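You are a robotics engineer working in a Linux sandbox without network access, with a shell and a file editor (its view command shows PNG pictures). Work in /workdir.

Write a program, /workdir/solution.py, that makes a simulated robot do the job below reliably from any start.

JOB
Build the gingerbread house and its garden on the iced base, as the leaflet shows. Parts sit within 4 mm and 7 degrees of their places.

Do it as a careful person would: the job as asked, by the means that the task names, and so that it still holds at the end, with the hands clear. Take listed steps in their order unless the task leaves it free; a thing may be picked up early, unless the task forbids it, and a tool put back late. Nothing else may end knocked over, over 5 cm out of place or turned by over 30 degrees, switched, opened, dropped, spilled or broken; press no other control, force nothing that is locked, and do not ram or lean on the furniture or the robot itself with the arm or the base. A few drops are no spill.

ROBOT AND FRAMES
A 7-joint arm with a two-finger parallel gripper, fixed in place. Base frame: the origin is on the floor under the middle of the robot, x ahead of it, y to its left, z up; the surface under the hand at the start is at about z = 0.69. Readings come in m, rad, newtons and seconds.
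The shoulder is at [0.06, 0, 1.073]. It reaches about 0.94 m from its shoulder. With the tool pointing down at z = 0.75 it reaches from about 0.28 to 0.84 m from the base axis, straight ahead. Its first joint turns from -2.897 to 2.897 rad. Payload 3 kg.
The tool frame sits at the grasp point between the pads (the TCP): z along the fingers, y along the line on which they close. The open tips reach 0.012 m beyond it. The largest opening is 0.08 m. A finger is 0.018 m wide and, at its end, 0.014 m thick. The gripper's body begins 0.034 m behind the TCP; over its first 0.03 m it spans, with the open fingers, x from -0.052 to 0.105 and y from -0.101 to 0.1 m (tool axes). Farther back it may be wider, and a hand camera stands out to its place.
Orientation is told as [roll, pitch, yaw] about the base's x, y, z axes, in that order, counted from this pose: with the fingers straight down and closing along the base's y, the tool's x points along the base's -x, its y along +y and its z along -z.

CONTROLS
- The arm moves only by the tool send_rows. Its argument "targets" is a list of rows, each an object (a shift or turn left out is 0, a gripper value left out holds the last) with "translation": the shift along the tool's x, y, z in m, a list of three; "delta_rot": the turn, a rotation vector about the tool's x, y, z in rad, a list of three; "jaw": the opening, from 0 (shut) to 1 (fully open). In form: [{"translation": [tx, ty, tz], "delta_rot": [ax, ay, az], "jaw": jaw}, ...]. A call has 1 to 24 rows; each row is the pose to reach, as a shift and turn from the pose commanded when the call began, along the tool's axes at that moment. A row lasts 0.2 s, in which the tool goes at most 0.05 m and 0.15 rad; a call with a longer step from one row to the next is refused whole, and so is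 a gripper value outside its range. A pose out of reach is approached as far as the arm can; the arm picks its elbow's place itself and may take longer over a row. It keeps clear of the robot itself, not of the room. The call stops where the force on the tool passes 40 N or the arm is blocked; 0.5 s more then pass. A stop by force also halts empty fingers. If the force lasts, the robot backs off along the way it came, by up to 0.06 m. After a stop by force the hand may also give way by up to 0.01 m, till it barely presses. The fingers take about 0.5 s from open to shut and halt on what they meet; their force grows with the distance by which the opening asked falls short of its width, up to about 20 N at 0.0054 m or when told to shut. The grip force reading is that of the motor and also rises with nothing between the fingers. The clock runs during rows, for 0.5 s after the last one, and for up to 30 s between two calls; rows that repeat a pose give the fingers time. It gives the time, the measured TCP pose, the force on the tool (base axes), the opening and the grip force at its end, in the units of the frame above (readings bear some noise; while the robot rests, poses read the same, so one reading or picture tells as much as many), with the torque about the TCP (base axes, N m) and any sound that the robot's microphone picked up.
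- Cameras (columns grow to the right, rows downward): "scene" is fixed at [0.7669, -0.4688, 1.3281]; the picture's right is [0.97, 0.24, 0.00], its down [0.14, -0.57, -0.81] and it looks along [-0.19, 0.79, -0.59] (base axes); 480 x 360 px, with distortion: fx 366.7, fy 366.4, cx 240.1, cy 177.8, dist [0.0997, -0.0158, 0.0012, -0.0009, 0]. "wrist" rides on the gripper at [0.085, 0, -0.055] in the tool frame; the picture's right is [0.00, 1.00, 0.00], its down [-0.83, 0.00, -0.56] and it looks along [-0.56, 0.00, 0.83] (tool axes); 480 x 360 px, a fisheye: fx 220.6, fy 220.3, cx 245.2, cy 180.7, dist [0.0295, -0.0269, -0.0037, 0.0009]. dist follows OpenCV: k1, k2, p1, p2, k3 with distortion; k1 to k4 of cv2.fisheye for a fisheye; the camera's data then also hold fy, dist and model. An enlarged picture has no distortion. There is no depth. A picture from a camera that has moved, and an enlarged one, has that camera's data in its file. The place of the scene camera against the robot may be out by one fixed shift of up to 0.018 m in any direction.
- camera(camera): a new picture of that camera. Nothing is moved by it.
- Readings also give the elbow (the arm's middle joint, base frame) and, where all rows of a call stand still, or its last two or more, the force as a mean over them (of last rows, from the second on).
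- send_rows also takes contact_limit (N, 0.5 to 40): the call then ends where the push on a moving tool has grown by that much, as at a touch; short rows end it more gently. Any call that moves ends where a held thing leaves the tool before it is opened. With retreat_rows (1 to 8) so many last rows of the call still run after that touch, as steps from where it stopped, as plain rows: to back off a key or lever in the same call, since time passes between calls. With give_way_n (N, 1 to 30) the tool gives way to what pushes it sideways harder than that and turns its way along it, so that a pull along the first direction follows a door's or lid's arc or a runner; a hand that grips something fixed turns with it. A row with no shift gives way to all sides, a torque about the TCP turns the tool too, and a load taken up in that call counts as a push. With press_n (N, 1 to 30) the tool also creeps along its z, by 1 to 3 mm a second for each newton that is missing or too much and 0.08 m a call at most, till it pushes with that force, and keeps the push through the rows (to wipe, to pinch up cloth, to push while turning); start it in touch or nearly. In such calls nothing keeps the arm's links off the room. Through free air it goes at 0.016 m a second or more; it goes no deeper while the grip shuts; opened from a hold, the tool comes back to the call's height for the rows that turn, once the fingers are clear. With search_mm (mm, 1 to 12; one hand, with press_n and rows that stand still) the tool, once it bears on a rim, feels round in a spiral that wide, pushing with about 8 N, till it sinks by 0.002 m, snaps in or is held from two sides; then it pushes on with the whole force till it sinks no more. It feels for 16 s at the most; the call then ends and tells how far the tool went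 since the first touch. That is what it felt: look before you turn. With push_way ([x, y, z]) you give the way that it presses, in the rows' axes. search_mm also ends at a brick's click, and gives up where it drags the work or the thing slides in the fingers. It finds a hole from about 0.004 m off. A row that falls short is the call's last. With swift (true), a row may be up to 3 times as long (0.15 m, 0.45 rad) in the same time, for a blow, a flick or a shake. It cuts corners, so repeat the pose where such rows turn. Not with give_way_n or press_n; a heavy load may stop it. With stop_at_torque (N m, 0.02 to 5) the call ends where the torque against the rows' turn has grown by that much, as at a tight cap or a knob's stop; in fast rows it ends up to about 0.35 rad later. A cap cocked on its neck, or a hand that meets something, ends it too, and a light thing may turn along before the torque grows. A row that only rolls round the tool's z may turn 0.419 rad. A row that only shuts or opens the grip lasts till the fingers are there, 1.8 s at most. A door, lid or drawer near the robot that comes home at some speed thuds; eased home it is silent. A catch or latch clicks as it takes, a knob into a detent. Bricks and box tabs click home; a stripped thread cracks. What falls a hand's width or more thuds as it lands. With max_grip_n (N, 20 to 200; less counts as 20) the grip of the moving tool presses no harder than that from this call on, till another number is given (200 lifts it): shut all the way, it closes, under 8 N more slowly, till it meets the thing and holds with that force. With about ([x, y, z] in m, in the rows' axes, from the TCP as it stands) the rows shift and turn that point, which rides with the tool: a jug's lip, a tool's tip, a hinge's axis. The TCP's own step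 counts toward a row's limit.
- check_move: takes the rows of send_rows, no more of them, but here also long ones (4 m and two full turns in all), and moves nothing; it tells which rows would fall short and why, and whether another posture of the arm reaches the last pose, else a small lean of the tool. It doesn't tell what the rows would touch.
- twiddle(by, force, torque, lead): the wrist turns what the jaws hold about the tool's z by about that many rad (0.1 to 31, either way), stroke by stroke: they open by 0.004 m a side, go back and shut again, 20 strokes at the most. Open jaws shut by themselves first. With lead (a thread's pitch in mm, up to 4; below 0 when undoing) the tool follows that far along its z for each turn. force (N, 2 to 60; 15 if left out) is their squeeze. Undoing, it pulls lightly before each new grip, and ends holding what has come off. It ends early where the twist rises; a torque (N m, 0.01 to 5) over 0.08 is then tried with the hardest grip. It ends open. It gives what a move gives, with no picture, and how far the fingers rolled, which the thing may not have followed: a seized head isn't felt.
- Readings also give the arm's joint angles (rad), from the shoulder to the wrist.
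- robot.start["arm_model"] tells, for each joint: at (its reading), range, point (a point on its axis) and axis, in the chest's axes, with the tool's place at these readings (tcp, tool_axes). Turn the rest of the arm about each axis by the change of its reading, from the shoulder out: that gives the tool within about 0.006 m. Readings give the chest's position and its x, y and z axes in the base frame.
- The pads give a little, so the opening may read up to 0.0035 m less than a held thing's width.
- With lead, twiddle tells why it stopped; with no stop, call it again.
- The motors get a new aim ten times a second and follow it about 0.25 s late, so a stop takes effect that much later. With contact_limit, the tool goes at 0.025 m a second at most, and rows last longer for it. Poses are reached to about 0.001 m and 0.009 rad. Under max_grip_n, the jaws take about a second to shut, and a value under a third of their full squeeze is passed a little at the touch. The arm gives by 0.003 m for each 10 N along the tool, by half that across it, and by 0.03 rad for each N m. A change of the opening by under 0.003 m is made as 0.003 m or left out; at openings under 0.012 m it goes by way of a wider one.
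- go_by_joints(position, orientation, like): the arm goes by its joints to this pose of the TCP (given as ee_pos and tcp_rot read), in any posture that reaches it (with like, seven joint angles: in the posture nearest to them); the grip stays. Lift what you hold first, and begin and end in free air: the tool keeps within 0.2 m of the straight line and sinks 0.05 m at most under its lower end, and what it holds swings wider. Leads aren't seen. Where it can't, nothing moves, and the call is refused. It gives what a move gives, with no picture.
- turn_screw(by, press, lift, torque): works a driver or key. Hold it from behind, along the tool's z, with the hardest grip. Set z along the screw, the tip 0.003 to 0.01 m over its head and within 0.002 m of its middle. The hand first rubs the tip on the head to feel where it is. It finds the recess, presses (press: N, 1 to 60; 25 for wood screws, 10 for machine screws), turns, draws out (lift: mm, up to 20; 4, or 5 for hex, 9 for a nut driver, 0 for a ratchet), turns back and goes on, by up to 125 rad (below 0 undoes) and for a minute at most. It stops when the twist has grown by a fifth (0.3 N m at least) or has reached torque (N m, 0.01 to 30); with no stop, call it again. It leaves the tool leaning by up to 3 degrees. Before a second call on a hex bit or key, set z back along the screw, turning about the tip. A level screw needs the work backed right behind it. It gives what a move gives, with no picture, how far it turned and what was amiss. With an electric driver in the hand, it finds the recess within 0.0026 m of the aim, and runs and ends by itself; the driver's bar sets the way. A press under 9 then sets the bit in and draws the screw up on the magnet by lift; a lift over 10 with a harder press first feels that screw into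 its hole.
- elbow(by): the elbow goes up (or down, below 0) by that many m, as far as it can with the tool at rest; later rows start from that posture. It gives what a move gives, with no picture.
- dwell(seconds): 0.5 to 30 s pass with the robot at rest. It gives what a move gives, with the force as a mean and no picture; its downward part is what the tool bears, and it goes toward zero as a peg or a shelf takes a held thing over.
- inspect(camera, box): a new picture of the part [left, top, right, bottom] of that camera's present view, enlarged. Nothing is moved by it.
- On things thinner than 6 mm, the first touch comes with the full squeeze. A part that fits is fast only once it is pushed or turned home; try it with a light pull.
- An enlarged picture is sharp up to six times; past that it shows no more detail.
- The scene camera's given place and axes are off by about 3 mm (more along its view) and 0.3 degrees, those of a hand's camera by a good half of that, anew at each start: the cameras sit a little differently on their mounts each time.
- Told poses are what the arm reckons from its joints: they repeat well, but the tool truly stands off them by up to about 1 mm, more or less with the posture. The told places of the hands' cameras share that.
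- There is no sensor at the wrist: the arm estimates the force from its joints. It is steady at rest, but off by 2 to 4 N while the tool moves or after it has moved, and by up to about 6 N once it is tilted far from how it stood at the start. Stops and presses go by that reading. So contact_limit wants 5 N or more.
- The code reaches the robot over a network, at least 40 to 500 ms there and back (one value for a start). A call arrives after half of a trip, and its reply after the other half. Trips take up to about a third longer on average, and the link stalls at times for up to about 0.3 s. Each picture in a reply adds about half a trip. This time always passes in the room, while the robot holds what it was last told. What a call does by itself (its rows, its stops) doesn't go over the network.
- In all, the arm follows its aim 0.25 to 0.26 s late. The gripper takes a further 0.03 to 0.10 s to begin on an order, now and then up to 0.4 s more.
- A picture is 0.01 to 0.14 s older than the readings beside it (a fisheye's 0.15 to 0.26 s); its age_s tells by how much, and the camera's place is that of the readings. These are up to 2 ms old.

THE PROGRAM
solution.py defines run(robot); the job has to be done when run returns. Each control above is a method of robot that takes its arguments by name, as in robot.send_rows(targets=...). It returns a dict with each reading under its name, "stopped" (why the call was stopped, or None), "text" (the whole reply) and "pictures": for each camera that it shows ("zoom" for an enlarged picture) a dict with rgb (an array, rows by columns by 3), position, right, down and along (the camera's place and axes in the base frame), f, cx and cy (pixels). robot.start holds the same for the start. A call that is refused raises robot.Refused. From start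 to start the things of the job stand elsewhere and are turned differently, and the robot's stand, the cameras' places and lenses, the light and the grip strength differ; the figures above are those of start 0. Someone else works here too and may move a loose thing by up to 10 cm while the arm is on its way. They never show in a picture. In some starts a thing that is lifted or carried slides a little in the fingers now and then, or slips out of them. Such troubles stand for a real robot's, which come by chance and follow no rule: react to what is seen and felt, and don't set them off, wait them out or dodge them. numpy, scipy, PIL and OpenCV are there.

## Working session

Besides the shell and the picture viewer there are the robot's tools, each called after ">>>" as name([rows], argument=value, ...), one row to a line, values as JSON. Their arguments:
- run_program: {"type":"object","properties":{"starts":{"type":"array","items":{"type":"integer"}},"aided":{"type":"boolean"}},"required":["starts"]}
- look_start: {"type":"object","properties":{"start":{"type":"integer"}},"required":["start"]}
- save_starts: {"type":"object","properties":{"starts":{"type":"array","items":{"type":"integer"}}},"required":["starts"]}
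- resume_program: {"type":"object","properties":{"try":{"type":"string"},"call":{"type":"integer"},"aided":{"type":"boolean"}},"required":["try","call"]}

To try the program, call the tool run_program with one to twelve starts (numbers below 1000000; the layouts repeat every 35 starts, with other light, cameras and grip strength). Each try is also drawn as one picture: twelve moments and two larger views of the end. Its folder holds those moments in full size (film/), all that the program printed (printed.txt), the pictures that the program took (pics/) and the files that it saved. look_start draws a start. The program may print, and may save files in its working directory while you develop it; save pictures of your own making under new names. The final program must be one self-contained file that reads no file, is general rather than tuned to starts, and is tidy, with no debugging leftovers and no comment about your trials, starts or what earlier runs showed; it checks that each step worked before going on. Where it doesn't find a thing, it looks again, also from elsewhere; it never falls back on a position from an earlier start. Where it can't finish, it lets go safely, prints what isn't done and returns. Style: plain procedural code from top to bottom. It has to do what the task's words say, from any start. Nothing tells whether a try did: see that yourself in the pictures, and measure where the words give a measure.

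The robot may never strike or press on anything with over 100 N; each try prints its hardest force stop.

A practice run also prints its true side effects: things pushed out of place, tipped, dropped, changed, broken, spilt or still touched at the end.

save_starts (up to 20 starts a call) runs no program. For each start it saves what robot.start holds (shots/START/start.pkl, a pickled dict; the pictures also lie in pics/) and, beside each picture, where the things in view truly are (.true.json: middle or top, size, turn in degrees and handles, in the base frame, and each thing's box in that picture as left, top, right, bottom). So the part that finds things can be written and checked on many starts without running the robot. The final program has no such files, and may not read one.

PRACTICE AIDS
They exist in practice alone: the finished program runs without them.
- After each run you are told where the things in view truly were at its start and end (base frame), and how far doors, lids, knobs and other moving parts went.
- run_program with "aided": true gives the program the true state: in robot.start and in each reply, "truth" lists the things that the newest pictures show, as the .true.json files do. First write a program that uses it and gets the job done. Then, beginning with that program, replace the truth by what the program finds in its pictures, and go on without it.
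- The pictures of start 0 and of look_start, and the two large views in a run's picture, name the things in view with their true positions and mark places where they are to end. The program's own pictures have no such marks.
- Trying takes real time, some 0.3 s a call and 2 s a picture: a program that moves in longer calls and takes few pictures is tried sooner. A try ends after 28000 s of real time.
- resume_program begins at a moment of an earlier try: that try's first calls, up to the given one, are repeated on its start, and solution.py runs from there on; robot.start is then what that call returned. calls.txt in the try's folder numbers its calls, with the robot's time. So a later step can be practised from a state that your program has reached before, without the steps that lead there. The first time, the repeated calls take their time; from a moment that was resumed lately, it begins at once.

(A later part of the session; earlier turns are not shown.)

```bash
cd /workdir; ls; ls runs | tail; wc src/*.py dev/*.py; cat mk.sh mkdrop.sh
```

```text
dev
lay.py
mk.sh
mkdrop.sh
mont.py
pics
runs
shots
solution.py
src
start0
015_start6
015_start7
015_start8
015_start9
016_start15
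016_start16
016_start17
016_start2
016_start7
016_start8
    80    312   2381 src/a_core.py
   193   1594  10996 src/b_model.py
   155    785   6949 src/c_arm.py
   165   1096   8382 src/d_base.py
   250   1706  13764 src/e_find.py
   207   1474  11286 src/f_plan.py
   326   1819  14935 src/g_job.py
     9     30    381 dev/ed.py
    45    110   2444 dev/head0.py
    51    133   2963 dev/head1.py
    15     57   1218 dev/kit.py
    56    193   2955 dev/kp.py
    17     42    887 dev/m1.py
    68    181   4000 dev/m2.py
    17     36    906 dev/m3.py
    28     60   1864 dev/m4.py
    22     43   1144 dev/m5.py
     9     35    386 dev/off.py
    11     37    382 dev/sec.py
    13     64    834 dev/show.py
    20     56    984 dev/slips.py
  1383   8807  68955 dev/sol.py
    12     35    644 dev/t1.py
    20     61   1017 dev/t10.py
    27    109   1459 dev/t11.py
    12     41    627 dev/t12.py
    17     51   1012 dev/t13.py
    18     49   1017 dev/t14.py
    24     84   1378 dev/t15.py
    23     64   1272 dev/t16.py
    16     42    713 dev/t17.py
    16     87    988 dev/t18.py
    37    158   2374 dev/t19.py
    15     34    810 dev/t2.py
     9     27    441 dev/t20.py
     9     32    488 dev/t21.py
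    21     85   1280 dev/t22.py
    22    127   1349 dev/t23.py
    12     55    870 dev/t24.py
    24    124   1589 dev/t25.py
    21    100   1290 dev/t26.py
    29     56   1578 dev/t3.py
    18     59   1310 dev/t4.py
    15     52    904 dev/t5.py
    13     30    692 dev/t6.py
     8     25    470 dev/t7.py
    20     74   1405 dev/t8.py
    21     71   1102 dev/t9.py
    34    199   1736 dev/tail_drop.py
    37    254   2348 dev/tail_log.py
    25    165   1504 dev/tail_survey.py
    11     50    532 dev/where.py
  3726  21070 193195 total
#!/bin/bash
cd /workdir; cat src/*.py dev/tail_log.py > solution.py; cat src/*.py > dev/sol.py; cat >> dev/sol.py <<'X'
np.set_printoptions(suppress=True, linewidth=200, legacy='1.25')
def note(*a):
    if STATE.get('verbose'): print(*a)
def small(T):
    return np.r_[T[:3, 3].round(2), (1e3 * Rotation.from_matrix(T[:3, :3]).as_rotvec()).round(0)]
def keep(*a,**k): pass
_LAST={}
X
python3 -m pyflakes solution.py 2>/dev/null; python3 -c "import ast;ast.parse(open('solution.py').read())"
#!/bin/bash
cd /workdir; ./mk.sh; cat dev/tail_drop.py >> solution.py
```

```bash
cd /workdir; cat src/a_core.py src/b_model.py
```

```text
"""Builds the gingerbread house and its garden on the iced base, in the leaflet's order.

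Lengths are in mm, angles in degrees. A pose is a 4 x 4 matrix in the robot's base frame. A spot is a pose of the
tool, written as (x, y, z, yaw, tilt, roll). The house frame lies on the icing in the middle of the house, with x to
the right and y to the back.
"""
from functools import cache
from heapq import heapify, heappop, heappush
from itertools import islice, product

import cv2
import numpy as np
from numpy.lib.stride_tricks import sliding_window_view
from numpy.linalg import inv, norm
from scipy.ndimage import map_coordinates
from scipy.optimize import least_squares
from scipy.spatial import KDTree
from scipy.spatial.transform import Rotation

STATE = {}


# ---------------------------------------------------------------- poses

def shift(x, y, z):
    pose = np.eye(4)
    pose[:3, 3] = x, y, z
    return pose


def turn(axes, degrees):
    pose = np.eye(4)
    pose[:3, :3] = Rotation.from_euler(axes, degrees, degrees=True).as_matrix()
    return pose


def nudge(motion):
    """The pose of a small motion, given as a shift in mm and a turn in mrad."""
    pose = shift(*motion[:3])
    pose[:3, :3] = Rotation.from_rotvec(np.asarray(motion[3:6]) / 1000).as_matrix()
    return pose


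def apply(pose, points):
    return np.asarray(points) @ pose[:3, :3].T + pose[:3, 3]


def angle_between(one, other):
    return np.degrees(Rotation.from_matrix(one[:3, :3].T @ other[:3, :3]).magnitude())


def heading(pose):
    return np.degrees(np.arctan2(pose[1, 0], pose[0, 0]))


FINGERS_DOWN = turn('y', 180)
SHOULDER = np.array([60., 0., 1073.])


def bearing(position):
    return np.degrees(np.arctan2(position[1] - SHOULDER[1], position[0] - SHOULDER[0]))


def pose_of(spot):
    return shift(*spot[:3]) @ turn('ZYX', spot[3:]) @ FINGERS_DOWN


def spot_of(pose):
    """The spot of a pose, with its yaw counted so that the last joint gets there without passing its stop."""
    axes, lowest = pose @ FINGERS_DOWN, bearing(pose[:3, 3]) - 135
    tilt, roll = np.degrees(np.arctan2([-axes[2, 0], axes[2, 1]], [np.hypot(*axes[2, 1:3]), axes[2, 2]]))
    return np.array([*pose[:3, 3], lowest + (heading(axes) - lowest) % 360, tilt, roll])


def moved(spot, offset):
    return spot + np.r_[offset, 0, 0, 0]


def at_height(spot, z):
    return np.r_[spot[:2], z, spot[3:]]


# ---------------------------------------------------------------- the kit and the hand

ICING_HEIGHT = 720.
MAT = -18.
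PLATE_X, PLATE_Y = (-130, 130), (-135, 65)
SLOTS = [(0, 45, 68.1, 8.2), (0, -45, 68.1, 8.2), (-44, 0, 8.2, 54.1), (44, 0, 8.2, 54.1), (0, -55.5, 22.2, 6.2),
         (-100, 15, 28.2, 6.2), (100, 15, 28.2, 6.2), (-90, -118, 40.2, 6.2), (90, -118, 40.2, 6.2)]
HOLES = [(-36, -118, 10.4), (36, -118, 10.4), (-95, -65, 18.7), (0, -90, 18.7), (95, -65, 18.7)]


def grid(xs, ys, z):
    return np.stack(np.broadcast_arrays(np.asarray(xs)[None, :], np.asarray(ys)[:, None], z), -1).astype(float)


def shape(half, thickness=None, plane=np.eye(4)):
    """A flat piece of some thickness, or else a round one, from the right half of its outline in the x-z plane.

    It has faces, points all over it, points on its edges with the ways along them, and points within and just
    around its outline.
    """
    outline = np.array(half + [(-x, z) for x, z in half[::-1] if x], np.float32)
    reach = np.abs(outline).max() + 9
    flat = grid(np.arange(-reach, reach, 3), np.arange(-reach, reach, 3), 0).reshape(-1, 3)[:, [0, 2, 1]]
    depth = np.array([cv2.pointPolygonTest(outline, (x, z), True) for x, _, z in flat])
    if thickness:
        loops = [np.insert(outline, 1, y, axis=1) for y in (-thickness / 2, thickness / 2)]
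        sides = [flat[depth > 0] + [0, y, 0] for y in (-thickness / 2, thickness / 2)]
    else:
        around = np.arange(24) * np.pi / 12
        loops, sides = [np.c_[r * np.cos(around), r * np.sin(around), z + 0 * around] for r, z in half], []
    faces = [loops[0], loops[-1]] + [np.array([one[i - 1], one[i], other[i], other[i - 1]])
                                     for one, other in zip(loops, loops[1:]) for i in range(len(one))]
    lines = [np.linspace(face[i - 1], face[i], 2 * int(norm(face[i] - face[i - 1]) / 1.5) + 3)
             for face in faces for i in range(len(face))]
    edges = np.vstack([np.c_[line[1::2], line[2::2] - line[1::2]] for line in lines])
    edges, skin = [points[np.unique((points[:, :3] / cell).round(), axis=0, return_index=True)[1]]
                   for points, cell in ((edges, .7), (np.vstack([*faces, edges[:, :3], *sides]), 2))]
    return {'faces': [apply(plane, face) for face in faces], 'skin': apply(plane, skin),
            'edges': apply(plane, edges[:, :3]), 'along': edges[:, 3:] @ plane[:3, :3].T,
            'within': apply(plane, flat[depth > 1]), 'around': apply(plane, flat[(-8 < depth) & (depth < -2.5)])}


def joined(main, extra):
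    """A shape of two pieces, which is recognised by the main one."""
    return dict(main, faces=main['faces'] + extra['faces'], skin=np.vstack([main['skin'], extra['skin']]))


GUMDROP = [(8.1, 0), (8.8, 1), (8.8, 22), (6.5, 27.5), (3, 29.2)]
SHAPES = {
    'gable': shape([(33.5, 0), (33.5, 13), (47.5, 13), (47.5, 50), (62, 57), (66.7, 61.5), (63.7, 64.7), (58, 60.5),
                    (0, 118.5)], 7),
    'wall': shape([(26.5, 0), (26.5, 13), (39.4, 13), (39.4, 67.6)], 7.2),
    'door': shape([(10.9, 0), (10.9, 13), (14, 13), (14, 44), (12.1, 51), (7, 56.1), (0, 58)], 6),
    'fence': shape([(19.8, 0), (19.8, 13), (30, 13), (30, 35.5), (22.5, 43), (15, 35.5), (7.5, 43), (0, 35.5)], 6),
    'tree foot': shape([(13.9, 0), (13.9, 13), (26, 13), (26, 17), (18.3, 34.5), (21.5, 35.3), (13.3, 53), (15.4, 54),
                        (9, 67), (3.6, 67), (3.6, 39)], 6),
    'tree top': shape([(3.6, 26), (3.6, 2), (5.4, 0), (25.8, 0), (25.8, 4), (18.3, 21.5), (21.4, 22.3), (13.2, 39.5),
                       (15.4, 41), (0, 74)], 6),
    'roof panel': joined(shape([(39.5, -58.5), (39.5, 58.5)], 7.2, shift(0, 0, 4) @ turn('x', 90)),
                         shape([(8, 8), (8, 24)], 22)),
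    'ridge stick': shape([(5.8, -54), (5.8, 54)], None, shift(0, 0, 8) @ turn('zy', [90, 90])),
    'post': joined(shape([(5, 54), (7.5, 57), (7.5, 67), (5, 70)]), shape([(4.75, 0), (4.75, 54)])),
    'red gumdrop': shape(GUMDROP),
    'yellow gumdrop': shape(GUMDROP),
    'purple gumdrop': shape(GUMDROP),
}
KINDS = list(SHAPES)
GUMDROPS = ['red gumdrop', 'yellow gumdrop', 'purple gumdrop']
ROUND = GUMDROPS + ['post']
for held_kind, half_length in {'gable': 42, 'wall': 35, 'door': 19, 'fence': 28, 'tree foot': 22, 'tree top': 34,
                               'post': 14}.items():
    SHAPES[held_kind + ' holder'] = shape([(half_length, 0), (half_length, 10)], 26)

# Ranges of log(red / green), log(blue / green) and log(brightness), all against the icing.
COLOURS = {
    'gingerbread': ((.31, .85), (-1.3, -.19), (-2, .4)),
    'chocolate': ((.04, .38), (-.26, .1), (-2.6, -.45)),
    'green': ((-2, -.39), (-1.2, -.22), (-2, .4)),
    'red': ((.6, 3), (-.22, .25), (-2, .5)),
    'yellow': ((-.08, .42), (-3, -.62), (-1.8, .6)),
    'purple': ((.08, 1), (.3, 2), (-2, .4)),
    'pink': ((.45, 3), (-.3, .6), (-2, .6)),
    'pale red': ((.18, 3), (-.13, .25), (-.9, .6)),
    'mat': ((-.36, -.12), (-.2, .06), (-1, .3)),
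}
COLOUR_OF = {'gable': 'gingerbread', 'wall': 'gingerbread', 'fence': 'gingerbread', 'roof panel': 'gingerbread',
             'door': 'chocolate', 'tree foot': 'green', 'tree top': 'green', 'post': 'green', 'ridge stick': 'pale red',
             'red gumdrop': 'red', 'yellow gumdrop': 'yellow', 'purple gumdrop': 'purple', 'mat': 'mat'}

# The leaflet's steps: each part, its kind and its place in the house frame.
STEPS = [
    ('heart gable', 'gable', shift(0, 45, -13)),
    ('window gable', 'gable', shift(0, -45, -13)),
    ('left wall', 'wall', shift(-44, 0, -13) @ turn('z', 90)),
    ('right wall', 'wall', shift(44, 0, -13) @ turn('z', 90)),
    ('door', 'door', shift(0, -55.5, -13)),
    ('left tree foot', 'tree foot', shift(-100, 15, -13)),
    ('right tree foot', 'tree foot', shift(100, 15, -13)),
    ('left tree top', 'tree top', shift(-100, 15, 0) @ turn('z', 90)),
    ('right tree top', 'tree top', shift(100, 15, 0) @ turn('z', 90)),
    ('left roof panel', 'roof panel', shift(0, 0, 106) @ turn('y', -45) @ shift(-42, 0, 0)),
    ('right roof panel', 'roof panel', shift(0, 0, 106) @ turn('y', 45) @ shift(42, 0, 0)),
    ('ridge stick', 'ridge stick', shift(0, 0, 103.7) @ turn('z', 90)),
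    ('red gumdrop', 'red gumdrop', shift(-95, -65, -13)),
    ('yellow gumdrop', 'yellow gumdrop', shift(0, -90, -13)),
    ('purple gumdrop', 'purple gumdrop', shift(95, -65, -13)),
    ('left post', 'post', shift(-36, -118, -13)),
    ('right post', 'post', shift(36, -118, -13)),
    ('left fence', 'fence', shift(-90, -118, -13)),
    ('right fence', 'fence', shift(90, -118, -13)),
]


def ends(height):
    """The frame in which the fingers close on the top and the bottom of a part."""
    return shift(0, 0, height / 2) @ turn('zy', [90, 90])


# The ways to hold a kind, the best ones first: the width between the pads, the frame in which the fingers close along
# y, the heights of the grasp point in that frame, its offsets toward the side that the hand leans to, and the tilts of
# the hand. Without offsets, the fingers reach as deep as they can when the part is lying down.
FACES, EDGES = np.eye(4), turn('z', 90)
UPRIGHT, CORNER, SLANTED, FLAT = (0, 12, 18, 24, 30, 38, 46), (45, 38, 52), (39, 61, 35, 43, 57), (90, 75, 105, 60, 120)
GRIPS = {
    'gable': [(8, FACES, (92, 96, 100), (0,), UPRIGHT)],
    'wall': [(8, FACES, (54, 57, 60), (0, 8, -8), UPRIGHT), (8, FACES, (54,), (26,), CORNER),
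             (68, ends(67.6), (14,), (), SLANTED), (68, ends(67.6), (0,), (), FLAT)],
    'door': [(28, EDGES, (31, 34, 38), (9, 11), UPRIGHT), (6, FACES, (46,), (9,), CORNER),
             (28, EDGES, (38, 29, 20), (), SLANTED + FLAT), (58, ends(58), (0,), (), FLAT)],
    'fence': [(6, FACES, (31, 34), (0, 8, -8), UPRIGHT), (6, FACES, (32,), (22,), CORNER),
              (60, EDGES, (30, 32), (), SLANTED + FLAT), (43, ends(43), (0,), (), FLAT)],
    'tree foot': [(6, FACES, (42, 45, 48), (0, 5, -5), UPRIGHT), (43, EDGES, (36,), (), SLANTED + FLAT),
                  (67, ends(67), (0,), (), FLAT)],
    'tree top': [(6, FACES, (57, 60, 63), (0,), UPRIGHT), (31, EDGES, (43,), (), SLANTED + FLAT),
                 (74, ends(74), (0,), (), FLAT)],
    'roof panel': [(22, FACES, (22.5, 26), (0,), (0, 15)), (16, EDGES, (24,), (0,), (0, 15, 30))],
    'ridge stick': [(12, FACES, (14.5, 16), (0, 12, -12), (0,)), (12, FACES, (16, 18), (0, 24, 40), (0, 20))],
    'post': [(10, FACES, (42,), (0, 3), UPRIGHT), (15, FACES, (60, 63, 66), (0, 3, 6), UPRIGHT)],
    'gumdrop': [(17, FACES, (22, 24, 27), (0, 4), UPRIGHT), (17, FACES, (25, 29), (), SLANTED),
                (17, FACES, (12,), (), FLAT), (17, FACES, (0,), (), (141, 135, 119)), (29, ends(29), (0,), (), FLAT)],
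}
# How a kind is put in, as heights above its seat: where it may first meet something, below which it is caught, and
# where it is let go.
IN_SLOT, IN_HOLDER, ON_MAT = (13, 8.5, -1), (10, 6, -1), (10, 20, 1)
SEATING = {'gable': IN_SLOT, 'wall': IN_SLOT, 'door': IN_SLOT, 'fence': IN_SLOT, 'tree foot': IN_SLOT,
           'tree top': (54, 23, 13), 'roof panel': (8, 25, 0), 'ridge stick': (8, 25, 4), 'post': IN_SLOT,
           'gumdrop': (13, 10, 7)}
for sweet in GUMDROPS:
    GRIPS[sweet], SEATING[sweet] = GRIPS['gumdrop'], SEATING['gumdrop']
FEELING = [(0, 0), (0, 1.3), (0, -1.3), (2, 0), (-2, 0), (0, 2.6), (0, -2.6), (2, 1.5), (-2, -1.5), (2, -1.5),
           (-2, 1.5), (4, 0), (-4, 0)]
BACK_OFF = 35
# Free places near the rim of the icing, where a gumdrop that was picked up lying can be stood up for a new grip.
LEDGES = [(-112, -95), (112, -95), (0, -120)]


@cache
def hand_boxes(gap):
    """The hand as boxes (x, y, z from; x, y, z to) in the tool's frame; the first four are the fingers."""
    fingers = [(-9, gap / 2, -20, 9, gap / 2 + 15, 12), (-10.5, gap / 2 + 3, -34, 10.5, gap / 2 + 26, -12)]
    fingers += [(x0, -y1, z0, x1, -y0, z1) for x0, y0, z0, x1, y1, z1 in fingers]
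    return np.array(fingers + [(-18.5, -101, -50, 18.5, 101, -34), (-23, -101, -75, 23, 101, -50),
                               (-30, -101, -112, 30, 101, -75), (-52, -17, -83, -20, 17, -46),
                               (76, -14, -84, 111, 14, -50), (20, -10, -98, 90, 10, -70),
                               (-50, -50, -260, 50, 50, -112)], float)


def box_corners(box):
    return np.array([(x, y, z) for x in box[0::3] for y in box[1::3] for z in box[2::3]])


def faces_of(thing):
    return [apply(thing['pose'], face) for face in SHAPES[thing['kind']]['faces']]


def skin_of(thing):
    return apply(thing['pose'], SHAPES[thing['kind']]['skin'])


def box_around(thing, margin=5):
    body = SHAPES[thing['kind']]['skin']
    return apply(thing['pose'], box_corners(np.r_[body.min(0) - margin, body.max(0) + margin]))


def astray(part, pose):
    """How far a part's surface is from where it would be in another pose."""
    return KDTree(skin_of(dict(part, pose=pose))).query(skin_of(part))[0].max()


def others_than(part):
    return [other for other in STATE['parts'] if other is not part]
```

```bash
cd /workdir; cat src/c_arm.py src/d_base.py
```

```text
# ---------------------------------------------------------------- moving the arm

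def tool():
    reading = STATE['reading']
    return shift(*1000 * np.array(reading['ee_pos'])) @ turn('xyz', np.degrees(reading['tcp_rot'])) @ FINGERS_DOWN


def opening():
    return 1000 * STATE['reading']['width']


def as_rows(poses):
    rows = []
    for pose in poses:
        step = inv(STATE['aim']) @ pose
        rows.append({'translation': (step[:3, 3] / 1000).tolist(),
                     'delta_rot': Rotation.from_matrix(step[:3, :3]).as_rotvec().tolist()})
    return rows


def cut_up(spots, stride, swing):
    """The way through the spots, in steps of at most stride mm and swing degrees."""
    way = [spots[0]]
    for spot in spots[1:]:
        leg = spot - way[-1]
        count = max(1, int(np.ceil(max(norm(leg[:3]) / stride, norm(leg[3:]) / swing))))
        way += list(np.linspace(way[-1], spot, count + 1)[1:])
    return way[1:]


def go(*spots, stride=44, gap=None, **options):
    """Moves through the spots, with the jaws going to the gap if one is given. False if the tool was stopped.

    Where the arm falls a little short, it is asked to go on from there.
    """
    way, shortfalls = cut_up([spot_of(STATE['aim']), *spots], stride, 7.5), 0
    while way:
        poses = [pose_of(spot) for spot in way[:24]]
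        rows = as_rows(poses)
        if gap is not None:
            rows = [dict(row, jaw=min(gap / 80, 1.)) for row in rows]
        STATE['reading'] = STATE['robot'].send_rows(targets=rows, **options)
        misses = [norm(tool()[:3, 3] - pose[:3, 3]) + 3 * angle_between(tool(), pose) for pose in poses]
        if STATE['reading']['stopped'] or misses[-1] > 10 or 'out of reach' in STATE['reading']['text']:
            STATE['aim'], shortfalls = tool(), shortfalls + 1
            if STATE['reading']['stopped'] or min(misses) > 14 or shortfalls > 5:
                return False
            way = cut_up([spot_of(tool()), *way[np.argmin(misses):]], stride, 7.5)
        else:
            STATE['aim'], way = poses[-1], way[24:]
    return True


def go_up(height, **options):
    return go(moved(spot_of(STATE['aim']), (0, 0, height)), **options)


def set_jaws(gap, rows, **options):
    STATE['reading'] = STATE['robot'].send_rows(targets=[{'jaw': min(gap / 80, 1.)}] * rows, **options)


def reachable(*spots):
    """Asks the robot whether it can pass through the spots from where it stands."""
    way = [spot_of(STATE['aim'])]
    for spot in cut_up([*way, *spots], 600, 80):
        way += [spot] if norm(spot - way[-1]) > 1 else []
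    try:
        reply = STATE['robot'].check_move(targets=as_rows([pose_of(spot) for spot in way[1:] or way]))
    except STATE['robot'].Refused:
        return False
    return not reply.get('would fall short')


def posture(spot):
    """With the elbow up: the wrist's distance from the shoulder, and how far the hand is bent down from the forearm.

    The arm is straight at 720 mm and folded up at about 250 mm; the wrist meets its stop at -33 degrees.
    """
    pose = pose_of(spot)
    flange, fingers = apply(pose, [0, 0, -207]) - SHOULDER, pose[:3, 2]
    across = flange - flange @ fingers * fingers
    wrist = flange - 88 * across / norm(across)
    reach, out = norm(wrist), wrist[:2] / norm(wrist[:2])
    forearm = np.arccos(min(1, (reach ** 2 + 393 ** 2 - 327 ** 2) / (786 * reach))) - np.arcsin(wrist[2] / reach)
    return reach, np.degrees(np.arctan2(-fingers[2], fingers[:2] @ out) - forearm) - 12


def unwind(always=False):
    """Raises the elbow; an arm that has got twisted first goes to a plain posture high above the table."""
    joints = STATE['reading']['joint angles']
    if always or abs(joints[2]) > 1 or abs(joints[4]) > 1.4 or joints[5] < -.1:
        go(at_height(spot_of(STATE['aim']), 1060))
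        note('unwind', np.round(joints, 2), tool()[:3, 3].round(), STATE['reading']['joint angles'])
        direction = bearing(tool()[:3, 3])
        position = SHOULDER + apply(turn('z', direction), [420, 0, 0])
        try:
            STATE['reading'] = STATE['robot'].go_by_joints(
                position=(position / 1000).tolist(), orientation=[0, 0, np.radians(direction + 45)],
                like=[np.radians(direction), 0, 0, 2.2, 0, .9, -.8])
            STATE['aim'] = tool()
        except STATE['robot'].Refused:
            note('REFUSED go_by_joints')
            go(np.r_[position, spot_of(STATE['aim'])[3:]])
        note('unwound', tool()[:3, 3].round(), STATE['reading']['joint angles'])
    STATE['reading'] = STATE['robot'].elbow(by=.3)


# ---------------------------------------------------------------- cameras

def as_view(picture, camera):
    pose = shift(*1000 * np.array(picture['position']))
    pose[:3, :3] = Rotation.from_matrix(np.array([picture['right'], picture['down'], picture['along']]).T).as_matrix()
    return dict(picture, pose=pose, camera=camera, tool=tool(), gap=opening())


def project(view, points):
    """The pixels of points; those behind the camera land far outside the picture."""
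    seen = apply(inv(view['pose'] @ STATE['mount'][view['camera']]), points)
    flat = seen[..., :2] / np.maximum(seen[..., 2:], 1e-3)
    radius = norm(flat, axis=-1, keepdims=True) + 1e-9
    if view.get('model') == 'fisheye':
        angle = np.arctan(radius)
        flat = flat / radius * angle * np.polyval([*view['dist'][::-1], 1], angle ** 2)
    elif view.get('dist') is not None:
        flat = flat * np.polyval([view['dist'][1], view['dist'][0], 1], np.minimum(radius, 1) ** 2)
    return flat * [view['f'], view.get('fy', view['f'])] + [view['cx'], view['cy']]


def sample(image, pixels, outside=0.):
    pixels = pixels.clip(-9, 999).astype(np.float32)
    return cv2.remap(image, pixels[..., 0], pixels[..., 1], cv2.INTER_LINEAR, borderValue=outside)


def photo(camera='wrist'):
    return as_view(STATE['robot'].camera(camera=camera)['pictures'][camera], camera)


def close_up(points):
    """An enlarged picture of the wrist camera that shows the points, or the whole picture if they are out of view."""
    view = as_view(STATE['robot'].start['pictures']['wrist'], 'wrist')
    pixels = project(dict(view, pose=tool() @ STATE['wrist camera']), points)
    middle, half = (pixels.min(0) + pixels.max(0)) / 2, max(40, .55 * np.ptp(pixels, axis=0).max() + 5)
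    box = np.r_[middle - half, middle + half].clip(0, [480, 360, 480, 360]).round().astype(int)
    if min(box[2:] - box[:2]) < 30:
        return photo()
    return as_view(STATE['robot'].inspect(camera='wrist', box=box.tolist())['pictures']['zoom'], 'wrist')


def viewpoint(point, yaw, tilt, distance, above=0):
    """The spot from which the wrist camera sees a point at a distance, some degrees above the picture's middle."""
    pose = pose_of([0, 0, 0, yaw, tilt, 0])
    ahead = apply(pose @ STATE['wrist camera'] @ turn('x', above), [0, 0, distance])
    return spot_of(shift(*(point - ahead)) @ pose)


# ---------------------------------------------------------------- the iced base

def base_rims():
    """Points on the rims of the icing, around its slots, its holes and itself, and the ways onto the icing there."""
    rims = []
    for x, y, length, width, step in [(*slot, 2) for slot in SLOTS] + [(0, -35, 260, 200, 8)]:
        for side in (-1, 1):
            way = side if step == 2 else -side
            rims += [(x + t - length / 2, y + side * width / 2, 0, 0, way, 0) for t in np.arange(2, length - 1.9, step)]
            rims += [(x + side * length / 2, y + t - width / 2, 0, way, 0, 0) for t in np.arange(2, width - 1.9, step)]
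    for x, y, diameter in HOLES:
        for a in np.arange(20) * np.pi / 10:
            rims.append((x + diameter / 2 * np.cos(a), y + diameter / 2 * np.sin(a), 0, np.cos(a), np.sin(a), 0))
    return np.array(rims)[:, :3], np.array(rims)[:, 3:]


def on_plate(x, y):
    return (PLATE_X[0] < x) & (x < PLATE_X[1]) & (PLATE_Y[0] < y) & (y < PLATE_Y[1])


def base_corners(house):
    return apply(house, [(x, y, 0) for x in PLATE_X for y in PLATE_Y])


def detail(image):
    return cv2.GaussianBlur(image, (0, 0), .7) - cv2.GaussianBlur(image, (0, 0), 3)


def match_base(view):
    """The best match of the base's pattern in a picture laid flat on the table: its score and house frame."""
    xs, ys, near = np.arange(-400, 1000, 4.), np.arange(-1000, 1000, 4.), np.arange(-160, 161, 4.)
    flat = detail(sample(view['rgb'].min(2).astype(np.float32), project(view, grid(xs, ys, ICING_HEIGHT)), 100.))
    flat /= np.sqrt(cv2.GaussianBlur(flat ** 2, (0, 0), 15) + 9)
    x, y, _ = np.moveaxis(grid(np.arange(-200., 201), np.arange(-200., 201), 0), -1, 0)
    icing = np.where(on_plate(x, y), 1, .6)
    for a, b, length, width in SLOTS:
        icing[(abs(x - a) < length / 2) & (abs(y - b) < width / 2)] = 0
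    for a, b, diameter in HOLES:
        icing[np.hypot(x - a, y - b) < diameter / 2] = 0
    icing = cv2.GaussianBlur(icing.astype(np.float32), (0, 0), 1.5)
    best = (0, None)
    for yaw in range(0, 360, 3):
        pattern = detail(sample(icing, apply(turn('z', -yaw), grid(near, near, 0))[..., :2] + [200, 165], .6))
        _, score, _, (column, row) = cv2.minMaxLoc(cv2.filter2D(flat, -1, pattern / norm(pattern) / 65))
        if score > best[0]:
            best = score, shift(xs[column], ys[row], ICING_HEIGHT) @ turn('z', yaw) @ shift(0, 35, 0)
    return best


def find_edges(image, pixels, outward, reach):
    """Where the image falls off along the outward lines through the pixels, and by how much."""
    steps = np.arange(-reach - 2.5, reach + 2.51, .5)
    lines = pixels[:, None] + steps[:, None] * outward[:, None]
    profile = map_coordinates(image, [lines[..., 1], lines[..., 0]], order=1, cval=np.nan)
    fall, steps = np.nan_to_num(profile[:, :-10] - profile[:, 10:]), steps[5:-5]
    peak = (fall * (1 - .3 * np.abs(steps) / reach)).argmax(1)
    height = fall[np.arange(len(fall)), peak]
    weight = np.maximum(fall - height[:, None] / 2, 0) * (np.abs(steps - steps[peak, None]) < 4) + 1e-9
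    offset = (weight * steps).sum(1) / weight.sum(1)
    return pixels + offset[:, None] * outward, height


def fit_base(view, house, reaches, slack):
    """Fits the house frame to the rims in one picture; also gives how many rim points agree, and how many show."""
    points, outward = base_rims()
    mask = open_view(view).copy()
    for part in STATE['parts']:
        mask &= 1 - cv2.dilate(covered_by(view, part), np.ones((7, 7)))
    shown = sample(mask, project(view, apply(house, points))[None])[0] > 0
    if shown.sum() < 20:
        return house, 0, shown.sum()
    points, outward, values = points[shown], outward[shown], np.zeros(6)
    darkness = -np.log(view['rgb'].min(2) + 60.)

    def pixels(values, step=0):
        return project(view, apply(house @ nudge(values * slack), points + step))

    def misses(values):
        return np.r_[((pixels(values) - edges) * across).sum(1)[height > .18], values]

    for reach in reaches:
        across = (pixels(values, np.cross(outward, [0, 0, .1])) - pixels(values))[:, ::-1] * [1, -1]
        across *= (np.sign((across * (pixels(values, .1 * outward) - pixels(values))).sum(1))
                   / (norm(across, axis=1) + 1e-9))[:, None]
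        edges, height = find_edges(darkness, pixels(values), across, reach)
        values = least_squares(misses, values, loss='soft_l1', f_scale=max(.4, reach / 8)).x
    return house @ nudge(values * slack), (np.abs(misses(values)[:-6]) < 1).sum(), len(points)


def find_base():
    """Finds the base roughly, sweeping the hand over the table if the first pictures do not show it."""
    views = [as_view(picture, camera) for camera, picture in STATE['robot'].start['pictures'].items()]
    start = bearing(tool()[:3, 3])
    for direction in sorted(range(-105, 106, 35), key=lambda direction: abs(direction - start)):
        score, house = max((match_base(view) for view in views), key=lambda match: match[0])
        if score > .6:
            return house
        go(at_height(spot_of(STATE['aim']), 1080))
        for step in np.linspace(bearing(tool()[:3, 3]), direction, 6)[1:]:
            go(np.r_[apply(turn('z', step), [400, 0, 0]) + SHOULDER, step, 0, 0])
        views = [photo(), photo('scene')]
    return None


def calibrate(house):
    """Looks at the base from several sides, to measure it and the wrist camera's mount. False if that fails."""
    sightings = []
    for swing, tilt, distance in ((0, 10, 300), (-80, 0, 280), (-80, 10, 160), (-30, 35, 230), (40, -10, 300),
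                                  (110, 10, 280), (100, 10, 160)):
        middle = apply(house, [0, -35, 0])
        spot = viewpoint(middle, bearing(middle) + swing, tilt, distance, 20)
        if not (reachable(spot) and go(spot, spot, spot, gap=80)):
            continue
        if not sightings:
            house = match_base(photo())[1]
        view = close_up(base_corners(house))
        seen, agreeing, _ = fit_base(view, house, (12, 8, 5, 3, 2), np.array([20, 20, 20, 20, 20, 50]))
        if agreeing > len(base_rims()[0]) / 2:
            house = shift(*seen[:3, 3]) @ turn('z', heading(seen))
            STATE['white']['wrist'] = icing_colour(view, seen)
            sightings.append((view['pose'], inv(view['pose']) @ seen))
    if len(sightings) < 3:
        return False

    def misses(values):
        errors = [inv(camera @ nudge(values[6:])) @ house @ nudge(values[:6]) @ inv(seen) for camera, seen in sightings]
        return np.concatenate([np.r_[error[:3, 3] / .3, Rotation.from_matrix(error[:3, :3]).as_rotvec() / .0015]
                               for error in errors] + [values / [20, 20, 20, .5, .5, 50, 1.5, 1.5, 1.5, 3, 3, 3]])

    values = least_squares(misses, np.zeros(12)).x
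    STATE['house'], STATE['mount']['wrist'] = house @ nudge(values[:6]), nudge(values[6:])
    return True


def icing_colour(view, house):
    icing = grid(np.linspace(*PLATE_X, 20)[1:-1], np.linspace(*PLATE_Y, 20)[1:-1], 0)
    return np.median(sample(view['rgb'], project(view, apply(house, icing))), axis=(0, 1))


def base_shift(view):
    """The house frame as a picture shows it, and how far the base's corners have gone; endless if it is not there."""
    house, agreeing, shown = fit_base(view, STATE['house'], (10, 6, 4, 2), np.array([5, 5, 0, 0, 0, 20]))
    note('base', small(inv(STATE['house']) @ house), agreeing, shown)
    if shown < 60:
        return STATE['house'], 0
    gone = norm(base_corners(house) - base_corners(STATE['house']), axis=1).max()
    return house, gone if agreeing > .45 * shown else np.inf


def follow_base(view):
    """Follows the base, with all that stands on it, if a picture from above shows that it has been shifted."""
    house, gone = base_shift(view)
    if gone > 8:
        score, house = match_base(photo())
        view = close_up(base_corners(house))
        house, agreeing, shown = fit_base(view, house, (12, 8, 5, 3, 2), np.array([20, 20, 0, 0, 0, 50]))
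        note('base sought', score, small(inv(STATE['house']) @ house), agreeing, shown)
        house[2, 3], gone = STATE['house'][2, 3], gone if agreeing > max(60, .6 * shown) else 0
    if gone > 1.5:
        STATE['house'] = house
        for part in STATE['parts']:
            if part['place'] is not None:
                part['pose'] = house @ part['place']
```

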